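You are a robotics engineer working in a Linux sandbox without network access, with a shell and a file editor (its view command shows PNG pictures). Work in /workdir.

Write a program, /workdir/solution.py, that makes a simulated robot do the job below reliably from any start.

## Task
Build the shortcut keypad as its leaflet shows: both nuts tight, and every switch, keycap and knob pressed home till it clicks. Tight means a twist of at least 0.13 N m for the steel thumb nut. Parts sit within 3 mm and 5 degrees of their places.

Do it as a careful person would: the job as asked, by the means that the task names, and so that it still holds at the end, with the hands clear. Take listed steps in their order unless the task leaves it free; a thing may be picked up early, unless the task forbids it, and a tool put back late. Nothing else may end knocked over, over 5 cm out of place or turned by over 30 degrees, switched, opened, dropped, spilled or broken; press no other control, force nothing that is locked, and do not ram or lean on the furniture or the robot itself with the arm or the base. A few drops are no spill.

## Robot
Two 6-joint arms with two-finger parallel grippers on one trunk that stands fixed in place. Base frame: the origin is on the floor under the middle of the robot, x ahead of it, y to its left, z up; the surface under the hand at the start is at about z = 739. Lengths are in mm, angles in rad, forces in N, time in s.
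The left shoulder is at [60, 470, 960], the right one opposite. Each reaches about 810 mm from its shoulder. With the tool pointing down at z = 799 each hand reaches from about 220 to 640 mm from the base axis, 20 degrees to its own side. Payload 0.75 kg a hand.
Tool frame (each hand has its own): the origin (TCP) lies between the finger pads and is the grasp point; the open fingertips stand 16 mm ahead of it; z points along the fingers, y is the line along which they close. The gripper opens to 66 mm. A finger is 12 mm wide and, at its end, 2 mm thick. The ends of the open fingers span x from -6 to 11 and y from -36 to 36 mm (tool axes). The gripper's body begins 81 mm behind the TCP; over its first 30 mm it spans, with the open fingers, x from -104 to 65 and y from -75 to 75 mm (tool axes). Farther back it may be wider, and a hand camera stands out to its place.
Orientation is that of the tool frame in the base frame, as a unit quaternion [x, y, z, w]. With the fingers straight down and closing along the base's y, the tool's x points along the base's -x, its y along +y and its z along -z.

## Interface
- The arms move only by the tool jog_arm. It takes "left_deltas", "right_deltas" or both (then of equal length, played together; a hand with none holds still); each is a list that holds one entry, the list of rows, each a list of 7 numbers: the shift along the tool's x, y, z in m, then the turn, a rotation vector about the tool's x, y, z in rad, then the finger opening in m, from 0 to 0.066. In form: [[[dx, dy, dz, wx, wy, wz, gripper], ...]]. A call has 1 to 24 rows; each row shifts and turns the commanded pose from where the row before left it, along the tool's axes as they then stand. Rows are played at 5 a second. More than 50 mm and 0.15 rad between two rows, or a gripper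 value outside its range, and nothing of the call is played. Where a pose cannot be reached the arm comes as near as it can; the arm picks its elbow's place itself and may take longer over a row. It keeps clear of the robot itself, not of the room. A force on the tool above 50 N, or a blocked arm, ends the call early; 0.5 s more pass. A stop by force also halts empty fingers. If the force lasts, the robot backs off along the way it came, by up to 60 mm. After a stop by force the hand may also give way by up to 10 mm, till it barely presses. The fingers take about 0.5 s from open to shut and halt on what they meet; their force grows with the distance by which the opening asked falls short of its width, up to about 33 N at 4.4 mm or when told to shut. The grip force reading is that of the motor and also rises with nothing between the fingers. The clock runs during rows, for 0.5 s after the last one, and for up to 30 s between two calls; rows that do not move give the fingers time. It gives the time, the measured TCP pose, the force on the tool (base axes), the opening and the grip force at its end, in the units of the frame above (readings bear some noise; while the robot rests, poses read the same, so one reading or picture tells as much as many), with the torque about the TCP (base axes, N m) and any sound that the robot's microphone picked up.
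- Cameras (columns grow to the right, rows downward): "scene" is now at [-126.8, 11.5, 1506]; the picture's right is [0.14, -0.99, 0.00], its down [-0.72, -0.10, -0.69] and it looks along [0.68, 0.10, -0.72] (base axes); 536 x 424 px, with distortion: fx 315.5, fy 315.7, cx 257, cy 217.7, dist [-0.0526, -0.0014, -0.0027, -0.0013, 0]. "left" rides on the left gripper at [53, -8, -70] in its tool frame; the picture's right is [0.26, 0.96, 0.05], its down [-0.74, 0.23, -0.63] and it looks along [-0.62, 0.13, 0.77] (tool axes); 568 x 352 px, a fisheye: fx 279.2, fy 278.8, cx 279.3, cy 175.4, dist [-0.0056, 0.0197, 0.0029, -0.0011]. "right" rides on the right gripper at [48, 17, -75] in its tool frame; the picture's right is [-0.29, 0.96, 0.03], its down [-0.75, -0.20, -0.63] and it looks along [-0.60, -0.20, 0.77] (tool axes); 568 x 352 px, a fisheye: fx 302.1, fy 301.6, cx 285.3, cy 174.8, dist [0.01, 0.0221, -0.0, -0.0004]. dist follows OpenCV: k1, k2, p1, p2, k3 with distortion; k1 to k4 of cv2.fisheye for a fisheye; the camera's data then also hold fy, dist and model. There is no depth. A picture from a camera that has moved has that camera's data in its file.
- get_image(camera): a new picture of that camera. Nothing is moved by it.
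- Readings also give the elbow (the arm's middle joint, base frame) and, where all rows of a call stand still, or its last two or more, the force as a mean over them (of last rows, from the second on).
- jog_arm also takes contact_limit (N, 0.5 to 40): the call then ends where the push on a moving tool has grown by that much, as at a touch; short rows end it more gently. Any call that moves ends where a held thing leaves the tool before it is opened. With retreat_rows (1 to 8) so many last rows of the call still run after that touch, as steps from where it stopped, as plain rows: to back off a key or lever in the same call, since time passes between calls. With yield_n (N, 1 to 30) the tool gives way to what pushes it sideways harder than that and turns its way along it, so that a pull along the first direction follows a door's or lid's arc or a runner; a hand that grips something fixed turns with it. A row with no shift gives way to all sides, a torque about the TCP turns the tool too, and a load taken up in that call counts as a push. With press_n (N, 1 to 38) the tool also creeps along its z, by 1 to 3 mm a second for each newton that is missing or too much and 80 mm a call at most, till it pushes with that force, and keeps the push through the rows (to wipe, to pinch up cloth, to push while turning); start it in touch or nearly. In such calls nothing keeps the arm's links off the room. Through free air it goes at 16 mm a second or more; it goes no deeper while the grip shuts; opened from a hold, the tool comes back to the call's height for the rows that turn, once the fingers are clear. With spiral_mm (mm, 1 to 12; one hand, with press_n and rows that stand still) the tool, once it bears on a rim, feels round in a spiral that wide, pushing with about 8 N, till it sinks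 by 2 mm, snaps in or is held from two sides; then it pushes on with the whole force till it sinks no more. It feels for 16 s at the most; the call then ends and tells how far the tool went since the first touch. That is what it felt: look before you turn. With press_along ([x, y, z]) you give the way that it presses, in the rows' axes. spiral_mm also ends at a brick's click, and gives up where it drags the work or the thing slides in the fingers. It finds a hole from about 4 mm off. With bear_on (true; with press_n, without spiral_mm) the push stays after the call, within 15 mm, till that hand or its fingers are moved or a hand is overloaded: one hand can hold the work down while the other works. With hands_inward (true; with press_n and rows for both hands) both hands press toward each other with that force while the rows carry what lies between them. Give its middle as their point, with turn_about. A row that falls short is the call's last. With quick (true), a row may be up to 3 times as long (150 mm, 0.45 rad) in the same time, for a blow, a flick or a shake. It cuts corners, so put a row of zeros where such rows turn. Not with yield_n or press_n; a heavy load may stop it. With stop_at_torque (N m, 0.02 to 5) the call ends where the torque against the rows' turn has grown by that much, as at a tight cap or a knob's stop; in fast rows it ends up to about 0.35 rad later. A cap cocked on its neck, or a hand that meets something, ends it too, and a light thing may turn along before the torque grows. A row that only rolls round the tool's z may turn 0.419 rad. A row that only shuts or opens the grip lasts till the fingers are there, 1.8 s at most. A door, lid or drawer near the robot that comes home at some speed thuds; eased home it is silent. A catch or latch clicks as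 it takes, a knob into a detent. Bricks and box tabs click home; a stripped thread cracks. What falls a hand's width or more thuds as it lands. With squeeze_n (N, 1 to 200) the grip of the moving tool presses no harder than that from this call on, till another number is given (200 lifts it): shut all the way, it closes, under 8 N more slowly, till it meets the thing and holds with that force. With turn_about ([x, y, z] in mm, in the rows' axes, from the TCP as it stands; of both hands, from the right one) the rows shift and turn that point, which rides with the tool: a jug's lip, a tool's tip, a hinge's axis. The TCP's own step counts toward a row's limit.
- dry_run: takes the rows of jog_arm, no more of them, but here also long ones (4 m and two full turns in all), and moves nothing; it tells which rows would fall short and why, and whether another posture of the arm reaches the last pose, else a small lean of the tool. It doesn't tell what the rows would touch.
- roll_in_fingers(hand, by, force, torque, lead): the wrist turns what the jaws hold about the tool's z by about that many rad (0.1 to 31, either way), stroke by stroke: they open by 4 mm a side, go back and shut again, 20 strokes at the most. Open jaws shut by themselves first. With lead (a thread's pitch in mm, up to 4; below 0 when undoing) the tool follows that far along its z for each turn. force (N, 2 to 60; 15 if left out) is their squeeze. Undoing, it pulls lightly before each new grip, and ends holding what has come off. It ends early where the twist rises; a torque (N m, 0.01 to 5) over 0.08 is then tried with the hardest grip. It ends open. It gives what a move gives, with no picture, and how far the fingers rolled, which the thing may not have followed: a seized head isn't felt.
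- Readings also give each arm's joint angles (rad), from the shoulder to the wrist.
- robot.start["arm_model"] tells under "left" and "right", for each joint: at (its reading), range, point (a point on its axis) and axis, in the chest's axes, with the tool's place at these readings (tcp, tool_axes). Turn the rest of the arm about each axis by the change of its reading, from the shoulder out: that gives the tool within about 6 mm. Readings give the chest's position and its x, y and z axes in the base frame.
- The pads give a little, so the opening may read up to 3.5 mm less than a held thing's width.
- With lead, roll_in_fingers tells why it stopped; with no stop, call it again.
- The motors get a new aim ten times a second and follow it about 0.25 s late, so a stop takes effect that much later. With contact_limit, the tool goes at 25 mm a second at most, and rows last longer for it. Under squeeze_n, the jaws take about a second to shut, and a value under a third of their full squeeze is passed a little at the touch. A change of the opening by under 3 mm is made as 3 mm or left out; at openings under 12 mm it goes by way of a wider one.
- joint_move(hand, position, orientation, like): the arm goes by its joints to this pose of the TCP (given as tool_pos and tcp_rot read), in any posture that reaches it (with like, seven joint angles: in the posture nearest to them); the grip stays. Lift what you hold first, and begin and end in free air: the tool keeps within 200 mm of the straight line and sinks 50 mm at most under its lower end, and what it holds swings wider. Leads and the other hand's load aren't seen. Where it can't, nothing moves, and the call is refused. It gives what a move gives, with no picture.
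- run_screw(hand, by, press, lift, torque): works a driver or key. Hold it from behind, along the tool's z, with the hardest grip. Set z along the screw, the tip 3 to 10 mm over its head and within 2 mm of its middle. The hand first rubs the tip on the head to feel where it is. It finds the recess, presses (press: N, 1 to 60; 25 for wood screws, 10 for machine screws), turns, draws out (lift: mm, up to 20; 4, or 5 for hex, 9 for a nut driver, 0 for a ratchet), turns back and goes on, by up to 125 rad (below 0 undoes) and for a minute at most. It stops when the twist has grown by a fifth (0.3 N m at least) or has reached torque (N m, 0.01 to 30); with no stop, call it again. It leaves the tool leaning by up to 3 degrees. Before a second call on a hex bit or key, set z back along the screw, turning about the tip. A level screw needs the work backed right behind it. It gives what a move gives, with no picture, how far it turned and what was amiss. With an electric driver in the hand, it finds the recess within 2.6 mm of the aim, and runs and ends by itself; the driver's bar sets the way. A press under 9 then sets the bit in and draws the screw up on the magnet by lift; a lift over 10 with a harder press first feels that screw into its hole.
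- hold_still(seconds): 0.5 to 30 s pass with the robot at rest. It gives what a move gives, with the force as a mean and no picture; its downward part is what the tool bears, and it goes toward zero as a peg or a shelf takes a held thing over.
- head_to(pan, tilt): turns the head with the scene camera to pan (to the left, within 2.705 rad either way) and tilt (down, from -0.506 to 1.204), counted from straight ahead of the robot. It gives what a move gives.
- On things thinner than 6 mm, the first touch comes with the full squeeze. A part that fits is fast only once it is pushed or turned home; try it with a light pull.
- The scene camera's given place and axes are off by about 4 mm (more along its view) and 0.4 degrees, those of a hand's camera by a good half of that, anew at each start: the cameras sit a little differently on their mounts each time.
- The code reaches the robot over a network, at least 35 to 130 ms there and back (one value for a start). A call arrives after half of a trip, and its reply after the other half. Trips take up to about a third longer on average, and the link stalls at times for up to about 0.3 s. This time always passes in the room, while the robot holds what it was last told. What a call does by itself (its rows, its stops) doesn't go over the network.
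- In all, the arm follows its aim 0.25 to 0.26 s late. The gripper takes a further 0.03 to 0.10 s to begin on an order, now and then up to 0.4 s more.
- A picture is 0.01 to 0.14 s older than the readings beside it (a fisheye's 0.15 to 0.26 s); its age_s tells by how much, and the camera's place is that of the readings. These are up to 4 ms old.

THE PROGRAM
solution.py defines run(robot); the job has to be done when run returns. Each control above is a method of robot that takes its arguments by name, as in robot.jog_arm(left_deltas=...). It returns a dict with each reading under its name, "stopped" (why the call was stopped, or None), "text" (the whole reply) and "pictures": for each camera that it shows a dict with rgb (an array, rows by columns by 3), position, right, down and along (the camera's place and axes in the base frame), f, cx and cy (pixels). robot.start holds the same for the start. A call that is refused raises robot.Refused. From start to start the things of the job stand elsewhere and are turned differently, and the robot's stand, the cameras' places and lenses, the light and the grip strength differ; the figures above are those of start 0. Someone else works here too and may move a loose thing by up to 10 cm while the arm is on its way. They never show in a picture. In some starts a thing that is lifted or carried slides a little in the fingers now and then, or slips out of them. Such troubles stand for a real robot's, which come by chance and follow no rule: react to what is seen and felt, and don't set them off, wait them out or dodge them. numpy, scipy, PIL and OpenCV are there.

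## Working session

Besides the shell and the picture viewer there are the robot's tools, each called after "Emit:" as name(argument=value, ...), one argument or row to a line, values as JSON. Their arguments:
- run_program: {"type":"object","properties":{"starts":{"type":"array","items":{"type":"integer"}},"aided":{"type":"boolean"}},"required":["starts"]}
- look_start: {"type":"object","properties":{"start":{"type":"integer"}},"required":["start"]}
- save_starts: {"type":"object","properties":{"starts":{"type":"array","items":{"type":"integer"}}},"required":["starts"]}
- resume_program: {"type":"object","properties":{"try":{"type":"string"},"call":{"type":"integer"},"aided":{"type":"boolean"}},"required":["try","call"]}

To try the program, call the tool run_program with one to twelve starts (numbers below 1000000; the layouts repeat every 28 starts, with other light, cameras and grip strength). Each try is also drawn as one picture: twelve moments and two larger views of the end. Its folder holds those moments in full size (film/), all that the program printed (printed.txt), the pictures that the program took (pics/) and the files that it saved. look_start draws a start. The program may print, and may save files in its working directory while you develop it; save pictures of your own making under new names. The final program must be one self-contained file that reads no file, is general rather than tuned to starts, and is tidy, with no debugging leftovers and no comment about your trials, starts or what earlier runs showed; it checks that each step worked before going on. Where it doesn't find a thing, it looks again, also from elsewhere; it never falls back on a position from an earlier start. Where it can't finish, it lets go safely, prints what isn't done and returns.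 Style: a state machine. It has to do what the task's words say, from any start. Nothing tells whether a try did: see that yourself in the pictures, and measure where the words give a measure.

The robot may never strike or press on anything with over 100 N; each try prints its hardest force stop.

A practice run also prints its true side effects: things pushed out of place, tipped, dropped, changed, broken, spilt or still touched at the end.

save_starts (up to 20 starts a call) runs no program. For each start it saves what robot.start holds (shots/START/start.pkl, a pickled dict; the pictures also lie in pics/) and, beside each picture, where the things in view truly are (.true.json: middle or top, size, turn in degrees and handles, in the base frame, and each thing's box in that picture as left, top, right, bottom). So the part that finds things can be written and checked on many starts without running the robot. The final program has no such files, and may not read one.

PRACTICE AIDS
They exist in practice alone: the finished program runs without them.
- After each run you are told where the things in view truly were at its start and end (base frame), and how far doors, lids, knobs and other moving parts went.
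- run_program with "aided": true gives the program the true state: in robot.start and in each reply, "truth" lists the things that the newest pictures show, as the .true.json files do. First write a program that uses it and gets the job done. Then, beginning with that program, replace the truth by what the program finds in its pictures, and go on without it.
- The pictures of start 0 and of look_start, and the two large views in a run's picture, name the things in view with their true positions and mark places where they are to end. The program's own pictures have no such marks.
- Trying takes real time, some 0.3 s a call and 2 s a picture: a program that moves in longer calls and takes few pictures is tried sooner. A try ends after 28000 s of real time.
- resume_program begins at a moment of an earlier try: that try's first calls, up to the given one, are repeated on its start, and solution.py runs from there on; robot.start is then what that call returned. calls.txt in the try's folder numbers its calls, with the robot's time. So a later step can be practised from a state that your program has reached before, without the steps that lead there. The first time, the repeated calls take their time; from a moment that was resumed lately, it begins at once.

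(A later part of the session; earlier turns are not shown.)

```bash
cd /workdir && ls runs/066_start114 runs/063_start114 runs/063_start114/dbg | head -60; grep -n "def recheck" -A 12 src/h_job.py; cat runs/066_start114/calls.txt | head -5; du -sh runs tmp shots
```

```text
runs/063_start114:
dbg

runs/063_start114/dbg:

runs/066_start114:
dbg
728:    def recheck(self):
729-        """The top board may have been moved off the keypad, so its step is taken up again."""
730-        step, board, below = self.on_top
731-        self.keypad.shape = below.behind(step.kind.shape.at(*step.place, step.kind.home))
732-        self.cell.finds(self.keypad)
733-        self.keypad.shape, self.cell.boards[step.kind] = below, board
734-        self.step, self.thing, self.on_top, self.sighting = step, board, None, None
735-        self.steps.insert(0, step)
736-        return State.CHECK
737-
738-    def finish(self):
739-        if self.steps:
740-            print("Not done:", ", ".join(map(str, self.steps)))
6.1G	runs
279M	tmp
188M	shotscat: runs/066_start114/calls.txt: No such file or directory
```

```bash
cd /workdir && du -sh runs/* | sort -k2 | awk '{printf "%s:%s ", $2,$1}' | sed 's/runs\///g'; echo; ls -la dev | head -60; ls tmp | head -50; ls shots | wc -l; ls shots/0 shots/0/pics
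```

```text
004_start0:8.2M 005_start0:3.3M 005_start1:3.3M 005_start2:3.3M 005_start3:3.3M 006_start0:14M 007_start0:1.3M 007_start1:1.2M 007_start5:1.3M 008_start0:4.2M 009_start0:3.7M 010_start0:3.4M 011_start0:4.1M 012_start0:5.8M 013_start0:11M 013_start12:11M 013_start20:11M 013_start24:11M 013_start3:11M 013_start5:12M 014_start23:1.9M 015_start23:2.3M 016_start23:12M 017_start23:1.9M 018_start23:1.8M 019_start23:1.7M 020_start23:8.2M 021_start23:1.8M 022_start23:11M 023_start23:7.0M 024_start23:7.7M 025_start23:12M 026_start23:14M 027_start23:7.4M 028_start23:3.9M 029_start23:7.2M 030_start23:7.0M 031_start23:26M 032_start23:16M 033_start23:9.7M 034_start23:11M 035_start28:18M 035_start35:18M 038_start29:19M 038_start30:18M 038_start31:18M 038_start32:17M 038_start33:18M 038_start34:18M 038_start35:18M 038_start36:18M 038_start37:19M 038_start38:18M 038_start39:19M 038_start40:18M 039_start29:26M 039_start31:24M 039_start32:35M 039_start37:39M 040_start29:41M 040_start31:38M 040_start32:28M 040_start37:37M 041_start29:40M 041_start31:41M 041_start32:38M 041_start37:8.0M 042_start29:37M 042_start31:26M 042_start32:25M 042_start37:32M 043_start28:39M 043_start30:32M 043_start33:38M 043_start34:43M 043_start38:31M 043_start41:46M 044_start28:46M 044_start30:56M 044_start33:32M 044_start35:38M 044_start36:38M 044_start38:16M 044_start39:38M 044_start40:48M 045_start28:1.9M 046_start28:2.0M 047_start35:3.1M 047_start38:3.0M 048_start42:47M 048_start43:37M 048_start44:36M 048_start45:40M 048_start46:40M 048_start47:44M 048_start48:37M 048_start49:28M 049_start49:4.0M 050_start49:9.7M 051_start50:40M 051_start51:36M 051_start52:43M 051_start53:44M 051_start54:33M 051_start55:41M 051_start56:42M 051_start57:45M 052_start53:15M 052_start54:17M 053_start56:25M 053_start58:13M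 053_start59:48M 053_start60:50M 053_start61:54M 053_start68:40M 054_start56:10M 054_start68:45M 055_start28:32M 055_start40:34M 055_start56:33M 056_start62:34M 056_start63:37M 056_start64:60M 056_start65:52M 056_start66:56M 056_start67:48M 056_start69:35M 056_start84:48M 056_start96:45M 057_start65:4.1M 058_start65:3.3M 059_start124:620M 059_start70:466M 059_start71:398M 059_start72:74M 059_start86:264M 059_start87:80M 059_start88:205M 059_start89:435M 059_start91:419M 059_start93:152M 060_start65:4.5M 061_start65:3.5M 062_start65:70M 063_start100:8.0K 063_start114:8.0K 063_start152:8.0K 063_start73:8.0K 063_start74:8.0K 063_start75:8.0K 063_start76:8.0K 063_start77:16K 063_start78:8.0K 063_start79:8.0K 063_start80:8.0K 063_start81:8.0K 064_start114:8.0K 065_start114:8.0K 066_start114:8.0K 
total 372
drwxr-xr-x  2 agent agent 4096 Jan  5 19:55 .
drwxr-xr-x 11 agent agent 4096 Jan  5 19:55 ..
-rw-r--r--  1 agent agent 1502 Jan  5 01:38 al.py
-rw-r--r--  1 agent agent 1160 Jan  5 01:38 al2.py
-rw-r--r--  1 agent agent 2076 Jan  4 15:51 an_true.py
-rw-r--r--  1 agent agent 1970 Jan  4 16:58 biasfit.py
-rw-r--r--  1 agent agent  886 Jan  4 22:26 cal.py
-rw-r--r--  1 agent agent 2317 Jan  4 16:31 cal13.py
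-rw-r--r--  1 agent agent 1504 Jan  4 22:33 cal2.py
-rw-r--r--  1 agent agent  683 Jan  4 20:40 calls.py
-rw-r--r--  1 agent agent 1477 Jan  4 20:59 cases.py
-rw-r--r--  1 agent agent  874 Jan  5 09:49 clr.py
-rw-r--r--  1 agent agent  827 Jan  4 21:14 cls.py
-rw-r--r--  1 agent agent 1424 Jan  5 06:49 col.py
-rw-r--r--  1 agent agent 1252 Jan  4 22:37 col2.py
-rw-r--r--  1 agent agent 1060 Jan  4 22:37 col3.py
-rw-r--r--  1 agent agent  708 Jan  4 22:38 cs.py
-rw-r--r--  1 agent agent 1619 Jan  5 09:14 drops.py
-rw-r--r--  1 agent agent  417 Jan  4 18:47 ed.py
-rw-r--r--  1 agent agent  657 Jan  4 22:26 er.py
-rw-r--r--  1 agent agent  890 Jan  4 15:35 ex1.py
-rw-r--r--  1 agent agent  779 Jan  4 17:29 ex10.py
-rw-r--r--  1 agent agent 1863 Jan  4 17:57 ex11.py
-rw-r--r--  1 agent agent  674 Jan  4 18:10 ex12.py
-rw-r--r--  1 agent agent  230 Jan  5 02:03 ex13.py
-rw-r--r--  1 agent agent  634 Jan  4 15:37 ex2.py
-rw-r--r--  1 agent agent 2662 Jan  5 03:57 ex20.py
-rw-r--r--  1 agent agent  776 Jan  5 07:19 ex21.py
-rw-r--r--  1 agent agent  288 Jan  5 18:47 ex22.py
-rw-r--r--  1 agent agent 1467 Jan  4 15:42 ex3.py
-rw-r--r--  1 agent agent 1541 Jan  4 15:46 ex4.py
-rw-r--r--  1 agent agent  535 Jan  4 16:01 ex5.py
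-rw-r--r--  1 agent agent 2297 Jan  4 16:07 ex6.py
-rw-r--r--  1 agent agent 1601 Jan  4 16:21 ex7.py
-rw-r--r--  1 agent agent  703 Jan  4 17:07 ex8.py
-rw-r--r--  1 agent agent  946 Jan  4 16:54 ex9.py
-rw-r--r--  1 agent agent 2354 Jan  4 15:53 ex_base.py
-rw-r--r--  1 agent agent 5195 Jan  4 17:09 exlib.py
-rw-r--r--  1 agent agent 2437 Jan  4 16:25 fitdims.py
-rw-r--r--  1 agent agent  960 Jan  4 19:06 fric.py
-rw-r--r--  1 agent agent  502 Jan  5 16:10 full.py
-rw-r--r--  1 agent agent 2450 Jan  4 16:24 geo.py
-rw-r--r--  1 agent agent  921 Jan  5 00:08 gp.py
-rw-r--r--  1 agent agent 6450 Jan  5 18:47 harness.py
-rw-r--r--  1 agent agent 1271 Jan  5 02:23 ih.py
-rw-r--r--  1 agent agent 1344 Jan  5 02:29 insp.py
-rw-r--r--  1 agent agent 1055 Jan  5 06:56 jumps.py
-rw-r--r--  1 agent agent 1179 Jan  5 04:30 kc.py
-rw-r--r--  1 agent agent 1200 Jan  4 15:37 kin.py
-rw-r--r--  1 agent agent  522 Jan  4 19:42 lag.py
-rw-r--r--  1 agent agent 1865 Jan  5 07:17 lf.py
-rw-r--r--  1 agent agent 1578 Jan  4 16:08 lib.py
-rwxr-xr-x  1 agent agent  118 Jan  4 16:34 mk.sh
-rw-r--r--  1 agent agent 1132 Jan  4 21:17 mkcases_survey.py
-rwxr-xr-x  1 agent agent  227 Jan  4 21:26 mon.sh
-rw-r--r--  1 agent agent  631 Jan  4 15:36 mont.py
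-rwxr-xr-x  1 agent agent  234 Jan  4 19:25 o.sh
-rw-r--r--  1 agent agent 1441 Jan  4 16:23 off.py
-rw-r--r--  1 agent agent 1100 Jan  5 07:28 one.py
a.png
a.py
a.txt
an.py
an2.py
b.png
b.py
b.txt
bare.py
blob.py
blob2.py
c.py
cases_043_start28.pkl
cases_043_start30.pkl
col.pkl
col_042_start29.pkl
col_042_start31.pkl
col_042_start32.pkl
col_042_start37.pkl
col_043_start28.pkl
col_043_start30.pkl
col_043_start33.pkl
col_043_start34.pkl
col_043_start38.pkl
col_043_start41.pkl
d.py
e.py
fmask.pkl
fr.pkl
fviews.pkl
h.png
h.py
ih.pkl
jumps.txt
leaf.pkl
m.png
m0.png
m1.png
m2.png
mem.log
mem.txt
n.py
o.txt
press.pkl
press2.pkl
recog.pkl
recog.py
src_041
src_043
src_044
69
shots/0:
pics
start.pkl

shots/0/pics:
000_left.json
000_left.png
000_left.true.json
000_right.json
000_right.png
000_right.true.json
000_scene.json
000_scene.png
000_scene.true.json
```

```bash
cd /workdir && ls runs/059_start124 runs/059_start124/dbg | head -8; du -sh runs/059_start124/* | sort -h | tail -4; for r in 70 71 86 88 89 91 93 72 87; do rm -rf runs/059_start$r/dbg runs/059_start$r/pics; done; for r in runs/0[0-4]*_* runs/05[0-5]_*; do rm -rf $r/dbg; done; du -sh runs; cp -r src tmp/src_066; cat src/b_arm.py
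```

```text
runs/059_start124:
calls.txt
dbg
film.png
out.txt
printed.txt
solution.py

48K	runs/059_start124/calls.txt
128K	runs/059_start124/solution.py
1.3M	runs/059_start124/film.png
619M	runs/059_start124/dbg
2.3G	runs
# ---------------------------------------------------------------- estimation

class Estimate:
    """One Kalman filter for the parts' scale, the arms' errors and the things' poses."""

    def __init__(self):
        self.covariance = np.zeros((0, 0))
        self.owners = []
        self.scale = 0.97
        self.block = self.add(self, [0.04])

    def add(self, owner, sigmas):
        self.covariance = block_diag(self.covariance, np.diag(np.square(sigmas)))
        self.owners.append(owner)
        return np.arange(len(self.covariance) - len(sigmas), len(self.covariance))

    def correct(self, change):
        self.scale *= 1 + change[0]

    def loosen(self, block, sigmas, kept=1.0):
        """Keeps only a share of what ties these values to the rest, and adds doubt to them."""
        self.covariance[block] *= kept
        self.covariance[:, block] *= kept
        self.covariance[block, block] += np.square(sigmas)

    def spread(self, jacobian):
        return jacobian @ self.covariance @ jacobian.T

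    def update(self, jacobian, missing, before, after):
        """Brings a function of the state to a measured value, as its covariance shrinks from before to after."""
        gain = np.linalg.solve(before, jacobian @ self.covariance).T
        self.covariance -= gain @ (before - after) @ gain.T
        self.covariance = (self.covariance + self.covariance.T) / 2
        for _ in range(2):
            change = gain @ missing()
            for owner in self.owners:
                owner.correct(change[owner.block])


# ---------------------------------------------------------------- arms

JOINTS = [0, 1, 3, 4, 5, 6]
UPPER_ARM, FOREARM = 305.9, 300.0
WRIST = 200.0          # from the wrist's centre to the TCP
REACH = 594.0          # from the shoulder to the wrist's centre, with the elbow still bent
LOWEST_ELBOW = 53.0    # over the shoulder, near the end of that joint
ROLL = 2.5             # how far the last joint is turned either way
WIDE = 66.0
FIRM, LIGHT = 200, 2   # the fingers' squeeze; a firm one shoots a small part off if it slips
PINCH = np.array([3.8, 0.0, 15.7])     # midway between the fingertips, in the tool's frame


class Trouble(Exception):
    """A step did not work out; the state machine decides how to go on."""


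class Chain:
    """The kinematics of one arm."""

    def __init__(self, model, chest):
        self.zero = np.array(model["at"])[JOINTS]
        self.limits = (np.array(model["range"])[JOINTS] + [0.005, -0.005]).T
        self.points = np.array(model["point"])[JOINTS] + chest
        self.axes = unit(np.array(model["axis"])[JOINTS])
        self.tool = pose(Rotation.from_matrix(np.array(model["tool_axes"]).T).as_matrix(), model["tcp"] + chest)
        self.shoulder = self.points[1]
        self.sign = np.sign(self.shoulder[1])
        self.reach = REACH

    def forward(self, joints):
        """The tool's pose and its Jacobian."""
        turn, shift = np.eye(3), np.zeros(3)
        axes, points = np.empty((6, 3)), np.empty((6, 3))
        for i in range(6):
            axes[i], points[i] = turn @ self.axes[i], turn @ self.points[i] + shift
            turn = turn @ rot(self.axes[i] * (joints[i] - self.zero[i]))
            shift = points[i] - turn @ self.points[i]
        tool = pose(turn, shift) @ self.tool
        return tool, np.vstack([np.cross(axes, tool[:3, 3] - points).T, axes.T])

    def solve(self, target, joints):
        """The joint angles for a pose, starting from the given ones."""
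        weights = np.array([1, 1, 1, WRIST, WRIST, WRIST])
        for _ in range(40):
            tool, jacobian = self.forward(joints)
            error = weights * np.r_[target[:3, 3] - tool[:3, 3], rotvec(target[:3, :3] @ tool[:3, :3].T)]
            if np.abs(error).max() < 0.01:
                break
            jacobian = jacobian * weights[:, None]
            step = np.linalg.solve(jacobian.T @ jacobian + 4 * np.eye(6), jacobian.T @ error)
            joints = joints + step * min(1.0, 0.4 / np.abs(step).max())
        return joints

    def to_wrist(self, tool):
        return tool[:3, 3] - WRIST * tool[:3, 2] - self.shoulder

    def unfold(self, tool):
        """A pose's swing from straight down, the bearing of its wrist, and its yaw counted from that bearing."""
        swing, bearing = swing_between(-UP, tool[:3, 2]), heading(self.to_wrist(tool))
        return swing, bearing, wrap(heading(-rot(-swing) @ tool[:3, 0]) - bearing)

    def between(self, start, end, step, ease=False):
        """Poses along the straight line, turning the way round that the wrist allows."""
        ends = []
        for tool in (start, end):
            swing, bearing, roll = self.unfold(tool)
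            ends.append(np.r_[tool[:3, 3], swing, bearing + roll])
        change = ends[1] - ends[0]
        length, left, stride = max(norm(change[:3]), 250 * norm(change[3:]), 1e-6), [0.0], 1.5 if ease else step
        while left[-1] + 1.2 * min(stride, step) < length:
            left.append(left[-1] + min(stride, step))
            stride *= 2.4
        return [pose(rot(at[3:6]) @ hand(at[6]), at[:3]) for at in ends[1] - np.outer(left[::-1], change / length)]

    def pulled_in(self, tool):
        """The pose, shifted level toward the shoulder if it is too far out."""
        wrist = self.to_wrist(tool)
        excess = norm(wrist[:2]) - np.sqrt((self.reach + 3) ** 2 - wrist[2] ** 2)
        return shifted(tool, -unit(wrist * [1, 1, 0]) * max(excess, 0))

    def strain(self, tool):
        """How awkward a pose is for the arm: 0 at ease, infinite out of reach."""
        wrist = self.to_wrist(tool)
        length, bearing = norm(wrist), heading(wrist)
        if length > self.reach or norm(wrist[:2]) < 150 or abs(bearing) > 1.7:
            return np.inf
        dip = np.arccos((FOREARM ** 2 + length ** 2 - UPPER_ARM ** 2) / (2 * FOREARM * length)) - np.arcsin(wrist[2] / length)
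        elbow = wrist[2] + FOREARM * np.sin(dip) - LOWEST_ELBOW
        on_forearm = (rot_z(bearing) @ rot([0, dip, 0])).T @ tool[:3, :3]
        twist, roll = heading(-on_forearm[:0:-1, 2]), heading(-on_forearm[0])
        if not 0.35 < np.arccos(on_forearm[0, 2]) < 2.05 or abs(twist) > 1.4 or abs(roll) > 2.8 or elbow < 0:
            return np.inf
        return (max(0.0, length + 45 - self.reach) / 60) ** 2 + 0.02 * abs(roll) + max(0.0, 0.4 - elbow / 30)


class Arm:
    """One arm, steered by its true pose. Its joints stick, so the command has to lead them by their slack."""

    SLACK = np.array([2.6, 5.1, 4.2, 1.3, 3.1, 2.4]) * 1e-3
    DROOP = np.array([0.0, 27.6, 9.7, 75.0, 41.0, 0.0]) * 1e-3
    STIFFNESS = np.array([43, 265, 380, 110, 170, 40]) * 1e3       # N mm a radian
    TRIMMING = [1, 3, 4, 5]        # the joints that make small corrections
    FOLDING = np.array([0, -0.5, 1, 0, -0.5, 0])       # how they go with the elbow when the wrist comes nearer
    OFFSET, SAG, DRIFT, MOUNT = np.arange(24).reshape(4, 6)
    DOUBT = np.r_[np.array([20, 20, 20, 50, 35, 45, 0, 10, 6, 45, 22, 0, 0.6, 0.6, 0.8, 1.5, 1.2, 1.2]) * 1e-3,
                  2.0, 2.0, 3.0, 0.004, 0.004, 0.004]

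    def __init__(self, robot, side, estimate):
        self.robot, self.side, self.estimate = robot, side, estimate
        self.chain = Chain(robot.start["arm_model"][side], np.round(robot.start["chest position"]))
        self.errors = np.zeros(24)
        self.block = estimate.add(self, self.DOUBT)
        self.clicked, self.partner = False, None
        self.note(robot.start)
        self.bracket = inverse(self.read_pose) @ camera_pose(robot.start["pictures"][side])
        self.believe(self.joints - 0.75 * self.droop(self.joints))
        self.last_seen_from = self.joints
        self.opening, self.squeeze = WIDE, FIRM

    def correct(self, change):
        self.errors = self.errors + change
        self.chain.reach = REACH - 60 * self.errors[2]

    def note(self, reply):
        side = self.side
        self.reply = reply
        self.read_pose = pose(Rotation.from_quat(reply[side + "_tcp_rot"]).as_matrix(), reply[side + "_tool_pos"])
        self.joints = self.chain.solve(self.read_pose, np.array(reply[side + "_joint angles"])[JOINTS])
        self.gap = reply[side + "_finger_gap"]
        self.twist = -self.read_pose[:3, 2] @ reply[side + "_torque"]
        self.force = norm(reply[side + "_contact_force"])
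        self.clicked |= any(sound in str(reply.get("heard")) for sound in ("snap", "click"))

    def note_picture(self, picture):
        """The small errors that depend on the posture fade as the arm moves on."""
        self.joints = self.chain.solve(camera_pose(picture) @ inverse(self.bracket), self.joints)
        kept = np.exp(-0.005 - norm(self.joints - self.last_seen_from) / 0.8)
        self.errors[self.DRIFT] *= kept
        self.estimate.loosen(self.block[self.DRIFT], self.DOUBT[self.DRIFT] * np.sqrt(1 - kept ** 2), kept)
        self.last_seen_from = self.joints

    def levers(self, joints):
        """How much the hand's weight bears on each joint."""
        tool, motion = self.chain.forward(joints)
        return -(motion[2] - 0.74 * WRIST * np.cross(motion[3:].T, tool[:3, 2])[:, 2]) / 500

    def joint_error(self, joints):
        return self.errors[self.OFFSET] + self.errors[self.DRIFT] + self.errors[self.SAG] * self.levers(joints)

    def true_forward(self, joints):
        return self.chain.forward(joints + self.joint_error(joints))

    @property
    def tool(self):
        return self.true_forward(self.joints)[0]

    @property
    def mount(self):
        return self.bracket @ small_pose(self.errors[self.MOUNT])

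    def droop(self, joints):
        return self.DROOP * self.levers(joints)

    def aim_for(self, joints, lead):
        """The aim that draws the joints to these angles; lead is 1 or -1 for a joint that has to move that way."""
        droop = self.droop(joints)
        return joints - droop + np.clip(lead, -1, 1) * (self.SLACK + 0.56 * np.abs(droop))

    def believe(self, aim, learning=0.2):
        """The robot doesn't tell its commanded pose; this sets where it is taken to be."""
        self.aim, self.learning = aim.clip(*self.chain.limits), learning
        self.command = self.chain.forward(self.aim)[0]

    def rows_to(self, aim, opening):
        """The rows that bring the command to these joint angles."""
        moves, aim = aim is not self.aim, aim.clip(*self.chain.limits)
        step = pose_vector(inverse(self.command) @ self.chain.forward(aim)[0]) * moves
        if norm(step[:3]) > 48 or norm(step[3:]) > 0.145:
            return self.rows_to((self.aim + aim) / 2, opening) + self.rows_to(aim, opening)
        step = np.r_[step[:3].round(1), step[3:].round(4)]
        self.command, self.aim, self.opening = self.command @ small_pose(step), aim, float(np.clip(opening, 0, WIDE))
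        return [[*(step[:3] / 1000).tolist(), *step[3:].tolist(), self.opening / 1000]]

    def jog(self, rows, partner_rows=None):
        """After a stop, or where a row fell short, the robot has set its command anew."""
        moving = {self: rows, self.partner: partner_rows}
        try:
            reply = self.robot.jog_arm(**{arm.side + "_deltas": [own] for arm, own in moving.items() if own}, squeeze_n=self.squeeze)
        except self.robot.Refused as refusal:
            reply = {**self.reply, "stopped": str(refusal)}
        for arm, own in moving.items():
            arm.note(reply)
            if reply["stopped"] or own and "out of reach" in reply["text"]:
                arm.believe(arm.joints - 0.5 * arm.droop(arm.joints), 1.0)
        if reply["stopped"]:
            raise Trouble(f"the {self.side} arm was stopped: {reply['stopped']}")

    def play(self, aims, opening=None):
        opening, aims = self.opening if opening is None else opening, list(aims)
        while aims:
            rows = []
            while aims and len(rows) <= 20:
                rows += self.rows_to(aims.pop(0), opening)
            self.jog(rows)

    @property
    def roll_left(self):
        """How far the tool can still roll clockwise."""
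        return ROLL + self.chain.sign * self.joints[5]

    def roll(self, angle):
        """Rolls the tool about its z, which the last joint does alone."""
        count = max(1, int(np.ceil(abs(angle) / 0.41)))
        turn = round(angle / count, 4)
        self.believe(self.chain.solve(self.command @ pose(rot_z(count * turn)),
                                      self.aim - np.eye(6)[5] * self.chain.sign * count * turn), self.learning)
        self.jog([[0, 0, 0, 0, 0, turn, self.opening / 1000]] * count)

    def aims_along(self, tools):
        """The aims that lead the tool through these poses, and the joint angles that it should end at."""
        joints, aims, lead = self.joints, [], np.zeros(6)
        for tool in tools:
            true = self.chain.solve(self.chain.pulled_in(tool), joints + self.joint_error(joints))
            last, joints = joints, true - self.joint_error(true)
            lead = np.clip(lead + (joints - last) / 0.002, -1, 1)
            aims.append(self.aim_for(joints, lead))
        return aims + aims[-1:], joints

    def move(self, *targets, step=30.0, opening=None, free=True):
        """Goes through the poses on straight lines. In free air, what the joints end up short by is learnt."""
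        aims, joints = self.aims_along(tool for start, end in zip((self.tool, *targets), targets)
                                       for tool in self.chain.between(start, end, step, end is targets[-1]))
        self.play(aims, opening)
        if free:
            self.believe(self.aim + self.learning * np.clip(self.joints - joints, -0.03, 0.03))

    def miss(self, target, point):
        """How far a point of the tool is from where the target pose has it, and the turn about z that is missing."""
        tool = self.tool
        return np.r_[apply(target, point) - apply(tool, point), rotvec(target[:3, :3] @ tool[:3, :3].T)[2]]

    def motion(self, point):
        """The Jacobian of a point of the tool."""
        tool, motion = self.true_forward(self.joints)
        motion[:3] += np.cross(motion[3:].T, tool[:3, :3] @ point).T
        return motion

    def trim(self, point):
        """The joint steps that make up for each part of a miss."""
        steps = np.zeros((6, 4))
        steps[self.TRIMMING] = np.linalg.inv(self.motion(point)[[0, 1, 2, 5]][:, self.TRIMMING])
        return steps

    def settle(self, target, point=PINCH, aside=0.7, height=1.0, tries=6, across=np.inf):
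        """Trims the pose with as few joints as will do. Across is the line along which the fingers close."""
        for _ in range(tries):
            if norm(swing_between(self.tool[:3, 2], target[:3, 2])) > 0.03:
                self.move(target, step=6)
            miss = self.miss(target, point)
            if norm(miss[:2]) < aside and abs(miss[2]) < height and abs(miss[:2] @ target[:2, 1]) < across:
                return True
            miss[2] *= abs(miss[2]) > 0.7 * height
            step = self.trim(point) @ miss
            step[1] *= miss[2] != 0
            wanted = self.joints + step
            self.play([self.aim_for(wanted, step / [1, 5e-4, 1, 2e-3, 2e-3, 2e-3])] * 2)
            error = self.joints - wanted
            self.believe(self.aim + 0.3 * error * (np.abs(step) > 5e-4) + error[2] * self.FOLDING)
        return False

    def bearing_down(self, target, point, force):
        """The aim with which a point of the tool, at its place in the target pose, pushes straight down."""
        joints = self.joints + self.trim(point) @ self.miss(target, point)
        torques = -self.motion(point)[2] * force
        return self.aim_for(joints, torques / 200) + torques / self.STIFFNESS

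    def press(self, point, *forces):
        self.play([self.bearing_down(self.tool, point, force) for force in (*forces, forces[-1])])

    def peck(self, target, point, lift):
        """Lifts a point of the tool over its place in the target pose and lets it sink through there, barely pushing."""
        joints = self.joints + self.trim(point) @ self.miss(raised(target, lift), point)
        above = self.aim_for(joints, (joints - self.joints) / 0.002)
        heights = [*np.arange(lift - 1, -3, -1.0), -3, -3]
        self.play([above, above] + [self.bearing_down(raised(target, z), point, 0.5 + 0.5 * (z < -1.5)) for z in heights])

    def feel_about(self, target, point, depth, zigzag, sweep, roll=0.0):
        """Bears lightly on a rim and moves the wrist to and fro, so that a point of the tool finds its hole."""
        trim = self.trim(point)
        joints = self.joints + trim @ self.miss(target, point)
        middle = self.aim_for(joints, np.eye(6)[1]) + [0, -trim[1, 2] * depth, 0.001 * depth, 0, 0, 0]
        strokes = [middle + [0, 0, 0, sweep * along, zigzag * (-1) ** i, roll * along]
                   for i, along in enumerate(np.linspace(-1, 1, 9))]
        self.play([*np.repeat([middle, *strokes], 2, 0), middle])

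    def rub(self, point, tools, force):
        """Goes through the poses while a point of the tool pushes down."""
        self.play(self.aims_along(tools)[0] - self.motion(point)[2] * force / self.STIFFNESS)

    def rock(self, point, tilt, force):
        """Leans the tool all round on a point of it, while that pushes down."""
        start = self.tool
        swings = [tilt * np.clip(3.5 - abs(angle - 3.5), 0, 0.7) / 0.7 * rot_z(1.15 * angle)[0] for angle in np.arange(0, 7.1, 0.35)]
        tools = [placed(rot(swing) @ start[:3, :3], point, apply(start, point)) for swing in swings]
        self.rub(point, [tool for tool in tools if self.chain.strain(tool) < np.inf or tool is tools[-1]], force)

    def grip(self, opening):
        self.squeeze = FIRM
        self.play([self.aim], opening)

    def release(self):
        """Eases the grip before it opens, or the pads would flick a light thing over."""
        opening, self.squeeze = self.gap + 7, 1
        self.play([self.aim] * 2)
        self.play([self.aim], opening)
        self.squeeze = FIRM


def camera_pose(picture):
    axes = np.stack([picture["right"], picture["down"], picture["along"]], 1)
    return pose(Rotation.from_matrix(axes).as_matrix(), picture["position"])
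```

```bash
cd /workdir && cat src/d_parts.py src/f_world.py
```

```text
# ---------------------------------------------------------------- the kit, at its nominal size

STUDS = np.array([[x, 12.0] for x in (-100, 100)])
SHAFTS = np.array([[x, 16.0] for x in (-36, 36)])
KEYS = np.array([[x, -16.0] for x in range(-72, 73, 24)])
POSTS = np.array([[x, y] for x in (-12.0, 12.0, -84.0, 84.0) for y in (-25, 25)])
FEET, BASE_TOP, PLATE_TOP = 0.9, 14.0, 24.6


def base_shape():
    rounding = ((3.5, 0), (1.3, 0.65), (0, 1.75), (0, 12.25), (1.3, 13.35), (3.5, 14))
    return union(solid(*(oblong(235.6 - inset, 67.6 - inset, z) for inset, z in rounding), step=4),
                 mark(oblong(235.6, 67.6, 12.25), 6), mark(oblong(200, 5.2, 34, y=7), 8).moved(pose(rot([np.pi / 2, 0, 0]))),
                 *(union(cylinder(12, 14, 18, *at, step=5), cylinder(3.4, 18, 29.7, *at, 9, 6)) for at in STUDS),
                 *(cylinder(5.9, 14, 18, *at, 9, 5) for at in POSTS))


def circuit_board_shape():
    encoder = union(solid(square(10.8, 1.6), square(10.8, 6.2), step=4), cylinder(8.8, 6.2, 9.3, corners=9, step=4),
                    cylinder(4.8, 9.3, 20.9, corners=9, step=3))
    return union(solid(oblong(224, 58.1, 0.4), oblong(224, 58.1, 1.6), step=4), *(encoder.at(*at, 0) for at in SHAFTS),
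                 *(mark(circle(3.7, 1.6, *at, 8), 3) for at in (*KEYS, *STUDS)))


def plate_holes():
    return union(*(mark(square(13.8, 5, *at), 3.5) for at in KEYS), *(mark(square(12.8, 5, *at), 3.5) for at in SHAFTS))


def plate_shape():
    return union(solid(oblong(224, 58.1, 0), oblong(224, 58.1, 5), step=5), plate_holes(),
                 *(mark(circle(3.7, 5, *at, 8), 3) for at in STUDS))


def switch_shape():
    return union(cylinder(3.2, 0, 3.4, corners=8), solid(square(12.6, 3.4), square(13.7, 4.4), square(13.7, 7.8), step=1.6),
                 solid(square(15.65, 7.8), square(11.9, 14.3)), solid(square(5.6, 14.3), square(5.6, 17.6)),
                 mark(circle(2.4, 17.6, corners=8)))


def keycap_shape():
    return union(solid(square(18, 0), square(17.6, 3), square(15.45, 9.7)), solid(square(6, -0.05), square(6, 1)))


def nut_shape():
    return union(cylinder(14.85, 0, 9.9, corners=32), cylinder(3.9, -0.05, 9.95, corners=16))


def knob_shape():
    return union(solid(circle(17.1, 0, corners=32), circle(16.2, 15, corners=32), step=1.5), cylinder(5.5, -0.05, 1))


class Lie:
    """A way for a part to rest: its pose over the level frame under it, and how it can be held then."""

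    def __init__(self, kind, tip):
        self.kind, self.tip, self.stands = kind, tip, tip < 1
        points = kind.shape.points @ rot([0, tip, 0]).T
        low, high = points.min(0), points.max(0)
        self.pose = pose(rot([0, tip, 0]), [-(low[0] + high[0]) / 2, 0, -low[2]]) if tip else pose()
        self.shape = kind.shape.moved(self.pose)
        on_side = 0 < tip < 3
        self.symmetry = 1 if on_side else kind.symmetry
        if self.stands:
            self.holds = kind.holds + [hold @ pose(rot_z(np.pi)) for hold in kind.holds if on_side]
        else:
            self.holds = turned(inverse(self.pose) @ pose(position=0.3 * (high - low) * UP), 1 + on_side)
        yaws = [0] if self.symmetry == ROUND else np.arange(0, 2 * np.pi / self.symmetry - 0.01, np.pi / 16)
        self.yaw_ranges = np.array_split(yaws, 1 + on_side * (1 + 2 * self.stands))

    def righted(self):
        """The poses in which the part can be put down, if possible nearer to upright, each with its cost."""
        rest = [lie for lie in self.kind.lies if lie.tip <= max(0, self.tip - 0.7)][-1]
        tilts = [0] if self.stands or self.kind in COLOURED else spaced(0.4, 0.2)
        return [(2 * abs(tilt), raised(rest.pose @ pose(rot([0, tilt, 0])), 8 * abs(tilt))) for tilt in tilts] + [(2, self.pose)]


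class Kind:
    """A kind of part. Rim and home are its heights over the bench where it first meets its seat, and when it is fitted."""

    def __init__(self, name, shape, width, holds, symmetry, places, rim, home, tips=()):
        self.name, self.shape, self.width, self.holds, self.symmetry = name, shape, width, holds, symmetry
        self.places, self.rim, self.home = places, rim, home
        self.height = shape.points[:, 2].max()
        self.lies = [Lie(self, tip) for tip in (0, *tips)]


def holds(height, places=((0, 0),), turns=1):
    return [hold for at in places for hold in turned(pose(position=[*at, height]), turns)]


ROUND = 12
CIRCUIT_BOARD = Kind("circuit board", circuit_board_shape(), 10.8, holds(2.9, SHAFTS, 4), 1, [(0, 0)], 29.7, 18.0)
PLATE = Kind("switch plate", plate_shape(), 58.1, holds(-0.5, [(0, 0), (-30, 0), (30, 0)], 2), 1, [(0, 0)], 29.7, 19.6)
NUT = Kind("thumb nut", nut_shape(), 15.0, holds(3.0), ROUND, STUDS, 29.7, PLATE_TOP, [1.57])
SWITCH = Kind("switch", switch_shape(), 15.0, holds(4.0) + holds(9.3), 4, KEYS, 21.2, 17.1, [0.63, 1.36, 1.8, 2.335, np.pi])
SWITCH_FOOT = solid(square(14, 2), square(16, 8))       # it is black, and can hide the colour
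KEYCAP = Kind("keycap", keycap_shape(), 18.0, holds(3.0), 4, KEYS, 35.0, 31.1, [0.7, 1.58, 1.87, np.pi])
KNOB = Kind("knob", knob_shape(), 16.6, holds(7.0), ROUND, SHAFTS, 38.5, 26.8, [1.6, np.pi])
BOARDS, SMALL_PARTS = (CIRCUIT_BOARD, PLATE), (NUT, SWITCH, KEYCAP, KNOB)
PUSH_FITS, COLOURED = (SWITCH, KEYCAP, KNOB), (SWITCH, KEYCAP)


def finger_pair(gap, sections):
    """Two mirrored solids over cross sections (z, x from, x to, y from, y to), y counted from the pad."""
    return union(*(solid(*(oblong(x1 - x0, y1 - y0, z, (x0 + x1) / 2, side * (gap + y0 + y1) / 2)
                           for z, x0, x1, y0, y1 in sections), step=1.5) for side in (-1, 1)))


FINGERTIP = ((-14, -11.4, 14.8, 2.7, 14.3), (15.7, -1.1, 8.8, 0, 1.6))
FINGER_SHANK = ((-62, -28, 25, 6, 36), (-14, -11.4, 14.8, 2.7, 14.3))
FINGER_ROOT = ((-75, -30, 21, 12, 42), (-46, -20, 21, 12, 40), (-34, -15, 18, 12, 33))


def hand_points(opening):
    """Points on the outside of a hand, in the tool's frame."""
    fingers = [finger_pair(opening, sections).points[::every] for sections, every in ((FINGERTIP, 2), (FINGER_SHANK, 8))]
    front = [mark(outline, 11).points for outline in (oblong(56, 150, -68), oblong(14, 58, -66, 59), oblong(24, 44, -100, -92))]
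    back = [oblong(56, 150, -100), oblong(14, 58, -95, 59), oblong(24, 44, -140, -92), square(70, -235)]
    return np.vstack(fingers + front + back)


MODEM_SIZE, MODEM_PLACE = np.array([87.0, 100.0, 60.0]), (415, 45, 0)      # the place is rough, counted from the leaflet
LEAFLET_SLOPE, LEAFLET_FOOT = 1.065, 3.0
LEAFLET_HEIGHT, LEAFLET_DEPTH = 0.71, 0.44         # as the next two, in widths of the leaflet
DRAWING_PLACE, DRAWING_SCALE = np.array([0.3167, 0.105, 0.0]), 0.001247


def leaflet_shape(width):
    """The sheet and its darker pictures, about the middle of its lower edge."""
    slanted = np.array([[-0.146, 0.005, 0], [0.126, -0.054, 0], [0.146, -0.003, 0], [-0.119, 0.054, 0]])
    outlines = (oblong(1, LEAFLET_HEIGHT, 0, y=LEAFLET_HEIGHT / 2), slanted + [-0.321, 0.515, 0],
                slanted * [1, 1.12, 1] + [-0.002, 0.117, 0], slanted * [0.94, 0.82, 1] + [-0.002, 0.543, 0],
                oblong(235.6, 67.6, 0) * DRAWING_SCALE + DRAWING_PLACE)
    return union(*(mark(outline * width, 8) for outline in outlines))


def drawing_shape():
    """The leaflet's drawing of the keypad from above."""
    return union(mark(oblong(235.6, 67.6, 0), 5), *(mark(square(16.5, 0, *at), 5) for at in KEYS),
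                 *(mark(circle(17, 0, *at), 5) for at in SHAFTS))


# ---------------------------------------------------------------- colours and loose parts

class Palette:
    """The keys' colours on the leaflet, from left to right, as one camera sees them."""

    def __init__(self, view, drawing):
        def patch(x, y, half):
            return np.median(view.flatten(drawing @ pose(position=[x, y, 0]), half, 1.3)[0], (0, 1))

        self.paper = patch(0, -48, (70, 4))
        self.keys = np.array([self.tint(patch(*at, (3, 3))) for at in KEYS])
        self.distinct = all(norm(one - other) > 0.25 for one, other in itertools.combinations(self.keys, 2))

    def tint(self, colour):
        """What each channel lacks to the strongest one, weighted by how little the light changes that."""
        balanced = colour / self.paper
        return (balanced.max() - balanced) / max(balanced.max(), 0.4) * [2.5, 3.5, 1.8]


class Match:
    """How well a kind of part, lying in one way, fits the pictures of a spot."""

    def __init__(self, views, weights, guess, scale, lie, yaws, radius=14):
        self.lie = lie
        frame, self.fits = follow(views, lie.shape, guess, scale, radius, yaws, [4, 4, 3.5, 0.003, 0.003, 0.15])
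        self.frame = triangulated(frame, views, self.fits, lie.shape.points.mean(0), scale)
        self.score = np.average([fit.support - self.wrong_end(view, fit) for view, fit in zip(views, self.fits)], weights=weights)
        self.score = self.score * (1.2 if lie.kind is SWITCH else 1) - 0.07 * (lie.tip > 0) - 0.08 * (tilt_of(guess) > 0.01)

    def wrong_end(self, view, fit):
        """The cost of not seeing a switch's black foot or a knob's bore where it should show, or the bore where it should not."""
        kind, frame = self.lie.kind, fit.pose @ self.lie.pose
        facing = unit(inverse(frame)[:3, 3] - kind.height / 2 * UP)[2]

        def ring(size, height):
            return view.colours(view.pixels(apply(frame, circle(size, height)))[None])

        if kind is KNOB:
            bore, face = (ring(size, kind.height * (facing > 0)).sum(-1).min() for size in (3, 10))
            return 0.4 * abs(facing) * abs(np.clip(5 * (0.95 - (bore + 1) / (face + 1)), 0, 1) - (facing < 0))
        if kind is SWITCH and facing < 0:
            return 0.3 * facing ** 2 * np.clip(np.median(ring(8, 3.4).max(-1)) / 50 - 2, 0, 1)
        return 0.0

    def leaning(self, views, weights, scale):
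        """The best match if the part may also lean on something."""
        best = self
        for step in (0.4, 0.25, 0.15, 0.08):
            middle = self.lie.shape.points.mean(0) * scale
            guesses = [best.frame @ placed(rot(step * turn[:3, 0]), middle, middle) for turn in turned(pose(), 4)]
            best = max([best] + [Match(views, weights, guess, scale, self.lie, spaced(0.15, 0.15), 4) for guess in guesses],
                       key=lambda match: match.score)
        return best

    def unexplained(self, views, weights, spot, scale):
        return np.average([np.log(unexplained(view, self.lie.shape, fit.pose, apply(inverse(view.camera), spot) / scale))
                           for view, fit in zip(views, self.fits)], weights=weights)

    def note_colour(self, views, weights, palettes):
        """Notes how little this looks like the part for each of its kind's places. A colour that doesn't show may be any."""
        kind = self.lie.kind
        distances, brightness, worth = [[0.5] * len(kind.places)], [0 if kind is KNOB else 150], [0.02 * sum(weights)]
        painted = kind.shape.points[kind.shape.points[:, 2] >= 8 * (kind is SWITCH)]
        inner = 0.35 * painted.mean(0) + 0.65 * painted
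        for view, fit, weight in zip(views, self.fits, weights):
            frame, palette = fit.pose @ self.lie.pose, palettes[view.arm]
            shown = ~(SWITCH_FOOT.hides(inner, inverse(frame)[:3, 3]) & (kind is SWITCH))
            if shown.sum() > 3:
                colours = view.colours(view.pixels(apply(frame, inner[shown]))[None])[0]
                colour = np.median(colours[np.argsort(colours.sum(1))[:len(colours) // 2]], 0)      # highlights are clipped
                tint = palette.tint(colour)
                distances.append(norm(palette.keys - tint) if kind in COLOURED else [0.6 * norm(tint)] * len(kind.places))
                brightness.append(colour.max())
                worth.append(weight * shown.mean())
        off_colour = np.average(distances, 0, worth * np.clip(260 - np.array(brightness), 5, 35))
        darkness = np.clip((85 - np.average(brightness, weights=worth)) / 35, 0, 1)
        self.unlike = 2 * (0.8 - self.score) + off_colour + 0.7 * abs(darkness - (kind is KNOB))


class Sighting:
    """Something that may be a loose part, with its best match of each kind."""

    def __init__(self, views, weights, spot, scale, palettes, any_lie, closely):
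        matches = [Match(views, weights, pose(position=spot + UP), scale, lie, yaws)
                   for kind in SMALL_PARTS for lie in kind.lies if any_lie or not lie.tip for yaws in lie.yaw_ranges]
        if closely:
            likely = max(match.score for match in matches) - 0.15
            matches += [match.leaning(views, weights, scale) for match in matches if not match.lie.tip or match.score > likely]
        matches = list(dict.fromkeys(matches))
        middle = max(matches, key=lambda match: match.score).frame[:3, 3] + 7 * UP
        left = np.array([match.unexplained(views, weights, middle, scale) for match in matches])
        for match, own in zip(matches, left):
            if match.lie.kind is NUT:       # steel mirrors its surroundings
                match.score -= 0.1 * (own - left.min())
            else:
                match.score -= 0.15 * (own - left.min()) + 0.12 * (own + 2.3)
        self.matches = {match.lie.kind: match for match in sorted(matches, key=lambda match: match.score)}
        for match in self.matches.values():
            match.score -= 1.5 * max(0.0, 0.42 - match.score) * closely     # from near by a real part fits better than that
            match.note_colour(views, weights, palettes)
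        self.best = min(self.matches.values(), key=lambda match: match.unlike.min())
        self.position, self.doubt = self.best.frame[:3, 3], self.best.unlike.min()

    def is_at(self, position):
        return norm((self.position - position)[:2]) < 10

    def unlike(self, step):
        """How little this looks like the part that a step needs."""
        return 1.5 * self.matches[step.kind].unlike[step.number] - 0.5 * self.doubt


# ---------------------------------------------------------------- the room

class Room:
    """What the hands must keep clear of: the leaflet, the robot's body and all that stands on the bench."""

    CELL, MIDDLE, HALF = 1.25, np.array([490.0, 0.0]), np.array([260, 440])

    def __init__(self):
        self.bench = self.leaflet = self.leaflet_width = self.modem = self.busy = None
        self.cluttered = np.ones(2 * self.HALF[::-1] + 1, np.float32)
        self.clutter_height = self.known_height = 0 * self.cluttered

    def note_leaflet(self, frame, width):
        self.leaflet, self.leaflet_width = frame, width
        self.modem = level([*frame[:2, 3], self.bench], yaw_of(frame)) @ pose(position=MODEM_PLACE)

    def place_leaflet(self, views):
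        """Finds more nearly where the leaflet stands, by its paper having more blue than what shows beside it."""
        foot, cameras = level([*self.leaflet[:2, 3], self.bench], yaw_of(self.leaflet)), [inverse(view.camera) for view in views]

        def sheet(x, y, yaw, wider):
            return foot @ level([x, y, LEAFLET_FOOT], yaw) @ pose(rot([LEAFLET_SLOPE, 0, 0])), self.leaflet_width + wider

        def mismatch(change):
            (frame, width), contrast = sheet(*change), 0.0
            rims = [[(x * width, inset, 0) for x in spaced(0.48, 0.04)]
                    + [(side * (width / 2 - inset), y, 0) for side in (-1, 1) for y in range(5, 100, 10)] for inset in (-2, 2)]
            for view, camera in zip(views, cameras):
                pixels = view.pixels(apply(camera @ frame, np.array(rims)))
                outside, inside = view.colours(pixels)[..., 2]
                contrast += np.tanh((inside - outside) / 60) @ view.shows(pixels).min(0)
            return -contrast

        limits = [(-25, 25), (-25, 25), (-0.05, 0.05), (-15, 8)]
        self.note_leaflet(*sheet(*differential_evolution(mismatch, limits, seed=0, maxiter=30, polish=False).x))

    def place_modem(self, views):
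        shape = solid(*(oblong(*MODEM_SIZE[:2], z) for z in (0, MODEM_SIZE[2])), step=4)
        best = sorted(views, key=lambda view: -view.share_shown(inverse(view.camera) @ self.modem, shape.points))[:6]
        self.modem, _ = follow(best, shape, self.modem, 1.0, 50, spaced(0.06, 0.03), [10, 10, 2, 0.003, 0.003, 0.03], 2.0)

    def cells(self, points):
        return np.clip(np.round((points[..., :2] - self.MIDDLE) / self.CELL).astype(np.int32) + self.HALF, 0, 2 * self.HALF)

    def under(self, layer, points):
        return layer[tuple(self.cells(points).T[::-1])]

    def grid(self):
        rows, columns = np.indices(self.cluttered.shape, np.float32)
        return (np.dstack([columns, rows]) - self.HALF) * self.CELL + self.MIDDLE

    def disc(self, diameter):
        return cv2.getStructuringElement(cv2.MORPH_ELLIPSE, (int(diameter / self.CELL) | 1,) * 2)

    def paint(self, layer, points, value):
        return cv2.fillConvexPoly(layer, cv2.convexHull(self.cells(points).astype(np.int32)), value)

    def shades(self, eye, height=0.0):
        """The outlines of what the leaflet and the modem hide from there at this height, or half way up a small part on the bench."""
        rise, height = 0.9 * (eye[2] - self.bench), max(height, self.bench + 9)
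        sheet = apply(self.leaflet, oblong(self.leaflet_width, rise, 0, y=rise / 2))
        box = apply(self.modem, np.vstack([oblong(*MODEM_SIZE[:2], z) for z in (height - self.bench, min(MODEM_SIZE[2], rise))]))
        return [cv2.convexHull(np.float32((eye + rays * (height - eye[2]) / rays[:, 2:])[:, :2])) for rays in (sheet - eye, box - eye)]

    def hides(self, spot, eye):
        """How far a small part there is hidden: 0 if not at all, 1 if in part, 2 if mostly."""
        depth = max(cv2.pointPolygonTest(shade, spot[:2].tolist(), True) for shade in self.shades(eye, spot[2]))
        return (depth > -8) + (depth > 0)

    def map(self, views):
        """Notes where the bench is bare wood, and gives the spots where edges run all ways, as they do on a small part."""
        grid, plane = self.grid(), pose(position=[*self.MIDDLE, self.bench + 9])
        middle = (np.abs(grid - self.MIDDLE) < [150, 250]).all(-1)
        weight, bare, busy = 0.002, 0.0, 0.0

        def laid_flat(view):
            camera = view.camera
            image, clear = view.flatten(inverse(camera) @ plane, self.HALF, self.CELL)
            height = camera[2, 3] - self.bench
            nearness = 200 * height / (height ** 2 + ((grid - camera[:2, 3]) ** 2).sum(-1))
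            clear = cv2.erode(clear, np.ones((17, 17)))
            for shade in self.shades(camera[:3, 3]):
                self.paint(clear, shade, 0)
            return image, clear * nearness ** 5

        for arm in {view.arm for view in views}:
            own = [view for view in views if view.arm is arm]
            wood = np.median(np.vstack([image[middle & (worth > 0.05)][::20] for image, worth in map(laid_flat, own)]), 0)
            for image, worth in map(laid_flat, own):
                xx, yy, xy = gradient_products(image)
                edgy = np.dstack([xx + yy, xx - yy, 2 * xy]) / (xx + yy + 8.0 ** 2)[..., None]
                around = cv2.GaussianBlur(edgy, (0, 0), 6 / self.CELL)
                ratio = np.log((image + 10) / (wood + 10))
                shade = ratio.mean(-1)
                wooden = (norm(ratio - shade[..., None]) < 0.22) & (shade > -0.7)
                bare = bare + worth * (wooden & (cv2.GaussianBlur(edgy[..., 0], (0, 0), 1.5) < 0.45))
                busy, weight = busy + worth * (around[..., 0] - norm(around[..., 1:])), weight + worth
        self.cluttered = np.clip(1.4 - 2 * bare / weight, 0, 1).astype(np.float32)
        busy = self.busy = cv2.GaussianBlur(busy / weight, (0, 0), 2)
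        return grid[(busy == cv2.dilate(busy, np.ones((13, 13)))) & (busy > 0.24)]

    def beside(self, position):
        """The likeliest spot for a second part close by this one."""
        ring = circle(40, self.bench, *position[:2])
        return ring[self.under(self.busy, ring).argmax()]

    def discount(self, outlines):
        """Takes known things out of the clutter. Of the rest, what is broad is taken to be tall."""
        for outline in outlines:
            self.paint(self.cluttered, outline, 0)
        self.cluttered = cv2.morphologyEx(self.cluttered, cv2.MORPH_OPEN, self.disc(4))
        broad = cv2.morphologyEx((self.cluttered > 0.5).astype(np.uint8), cv2.MORPH_OPEN, self.disc(40))
        self.clutter_height = 18 + 32 * cv2.dilate(broad, self.disc(16))

    def taken_up(self, outlines):
        """The cells at the clutter as it is now, or in one of these outlines."""
        layer = cv2.dilate((self.cluttered > 0.5).astype(np.uint8), self.disc(14))
        for outline in outlines:
            self.paint(layer, outline, 1)
        return layer

    def set_known(self, outlines):
        self.known_height = 0 * self.cluttered
        for outline in sorted(outlines, key=lambda points: points[:, 2].mean()):
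            self.paint(self.known_height, outline, outline[:, 2].mean() - self.bench)

    def intrusion(self, points, margin=10.0):
        """How deep the points go into the margins round the leaflet, the wall behind it, the modem and the robot's body."""
        x, y, z = apply(inverse(self.leaflet), points).T
        leaflet = np.minimum.reduce([self.leaflet_width / 2 - np.abs(x), LEAFLET_HEIGHT * self.leaflet_width - y, -z])
        wall = y * np.cos(LEAFLET_SLOPE) - z * np.sin(LEAFLET_SLOPE) - LEAFLET_DEPTH * self.leaflet_width
        modem = (MODEM_SIZE * [0.5, 0.5, 1] - np.abs(apply(inverse(self.modem), points))).min(1)
        body = np.minimum(190 - points[:, 0], 848 - points[:, 2])
        return max(0.0, leaflet.max() + margin, wall.max() + margin, 2 * modem.max() + margin, body.max() + min(margin, 10))

    def hindrance(self, tool, hull):
        """The cost of having a hand with this hull at that pose."""
        points = apply(tool, hull)
        height, known = points[:, 2] - self.bench, self.under(self.known_height, points)
        doubtful = (self.under(self.cluttered, points) * np.clip(self.under(self.clutter_height, points) - height, 0, 10)).mean()
        certain = np.clip(known - height, 0, known)
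        too_low = (-1.5 - 0.1 * hull[:, 2] - height).max(initial=0)
        fixtures = (self.intrusion(points) / 10) ** 2 + 0.6 * self.intrusion(points[hull[:, 2] > 0], 3)
        return 0.3 * doubtful + 0.1 * norm(certain) + too_low + fixtures

    def free_spots(self, giver, taker, kept_free=None, count=3):
        """Spots on bare wood, far from all else, that one arm reaches and the other reaches with ease."""
        free = ((self.cluttered < 0.4) & (self.known_height == 0)).astype(np.uint8)
        if kept_free is not None:
            self.paint(free, kept_free, 0)
        grid, spots = self.grid(), []
        cost = (30 / np.clip(self.CELL * cv2.distanceTransform(free, cv2.DIST_L2, 3), 1, 55)) ** 3
        cost += np.clip(300 - grid[..., 0], 0, None) / 100      # nearer the robot the bench ends
        for arm, leeway in ((giver, 150), (taker, 25)):
            distance = norm(grid - arm.chain.shoulder[:2])
            cost += np.clip(np.abs(distance - 440) - 120, 0, None) / leeway + np.abs(grid[..., 0] - 390) / 1500
        for _ in range(count):
            spots.append(np.r_[grid.reshape(-1, 2)[cost.argmin()], self.bench])
            cost[norm(grid - spots[-1][:2]) < 20] = np.inf
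        return spots
```

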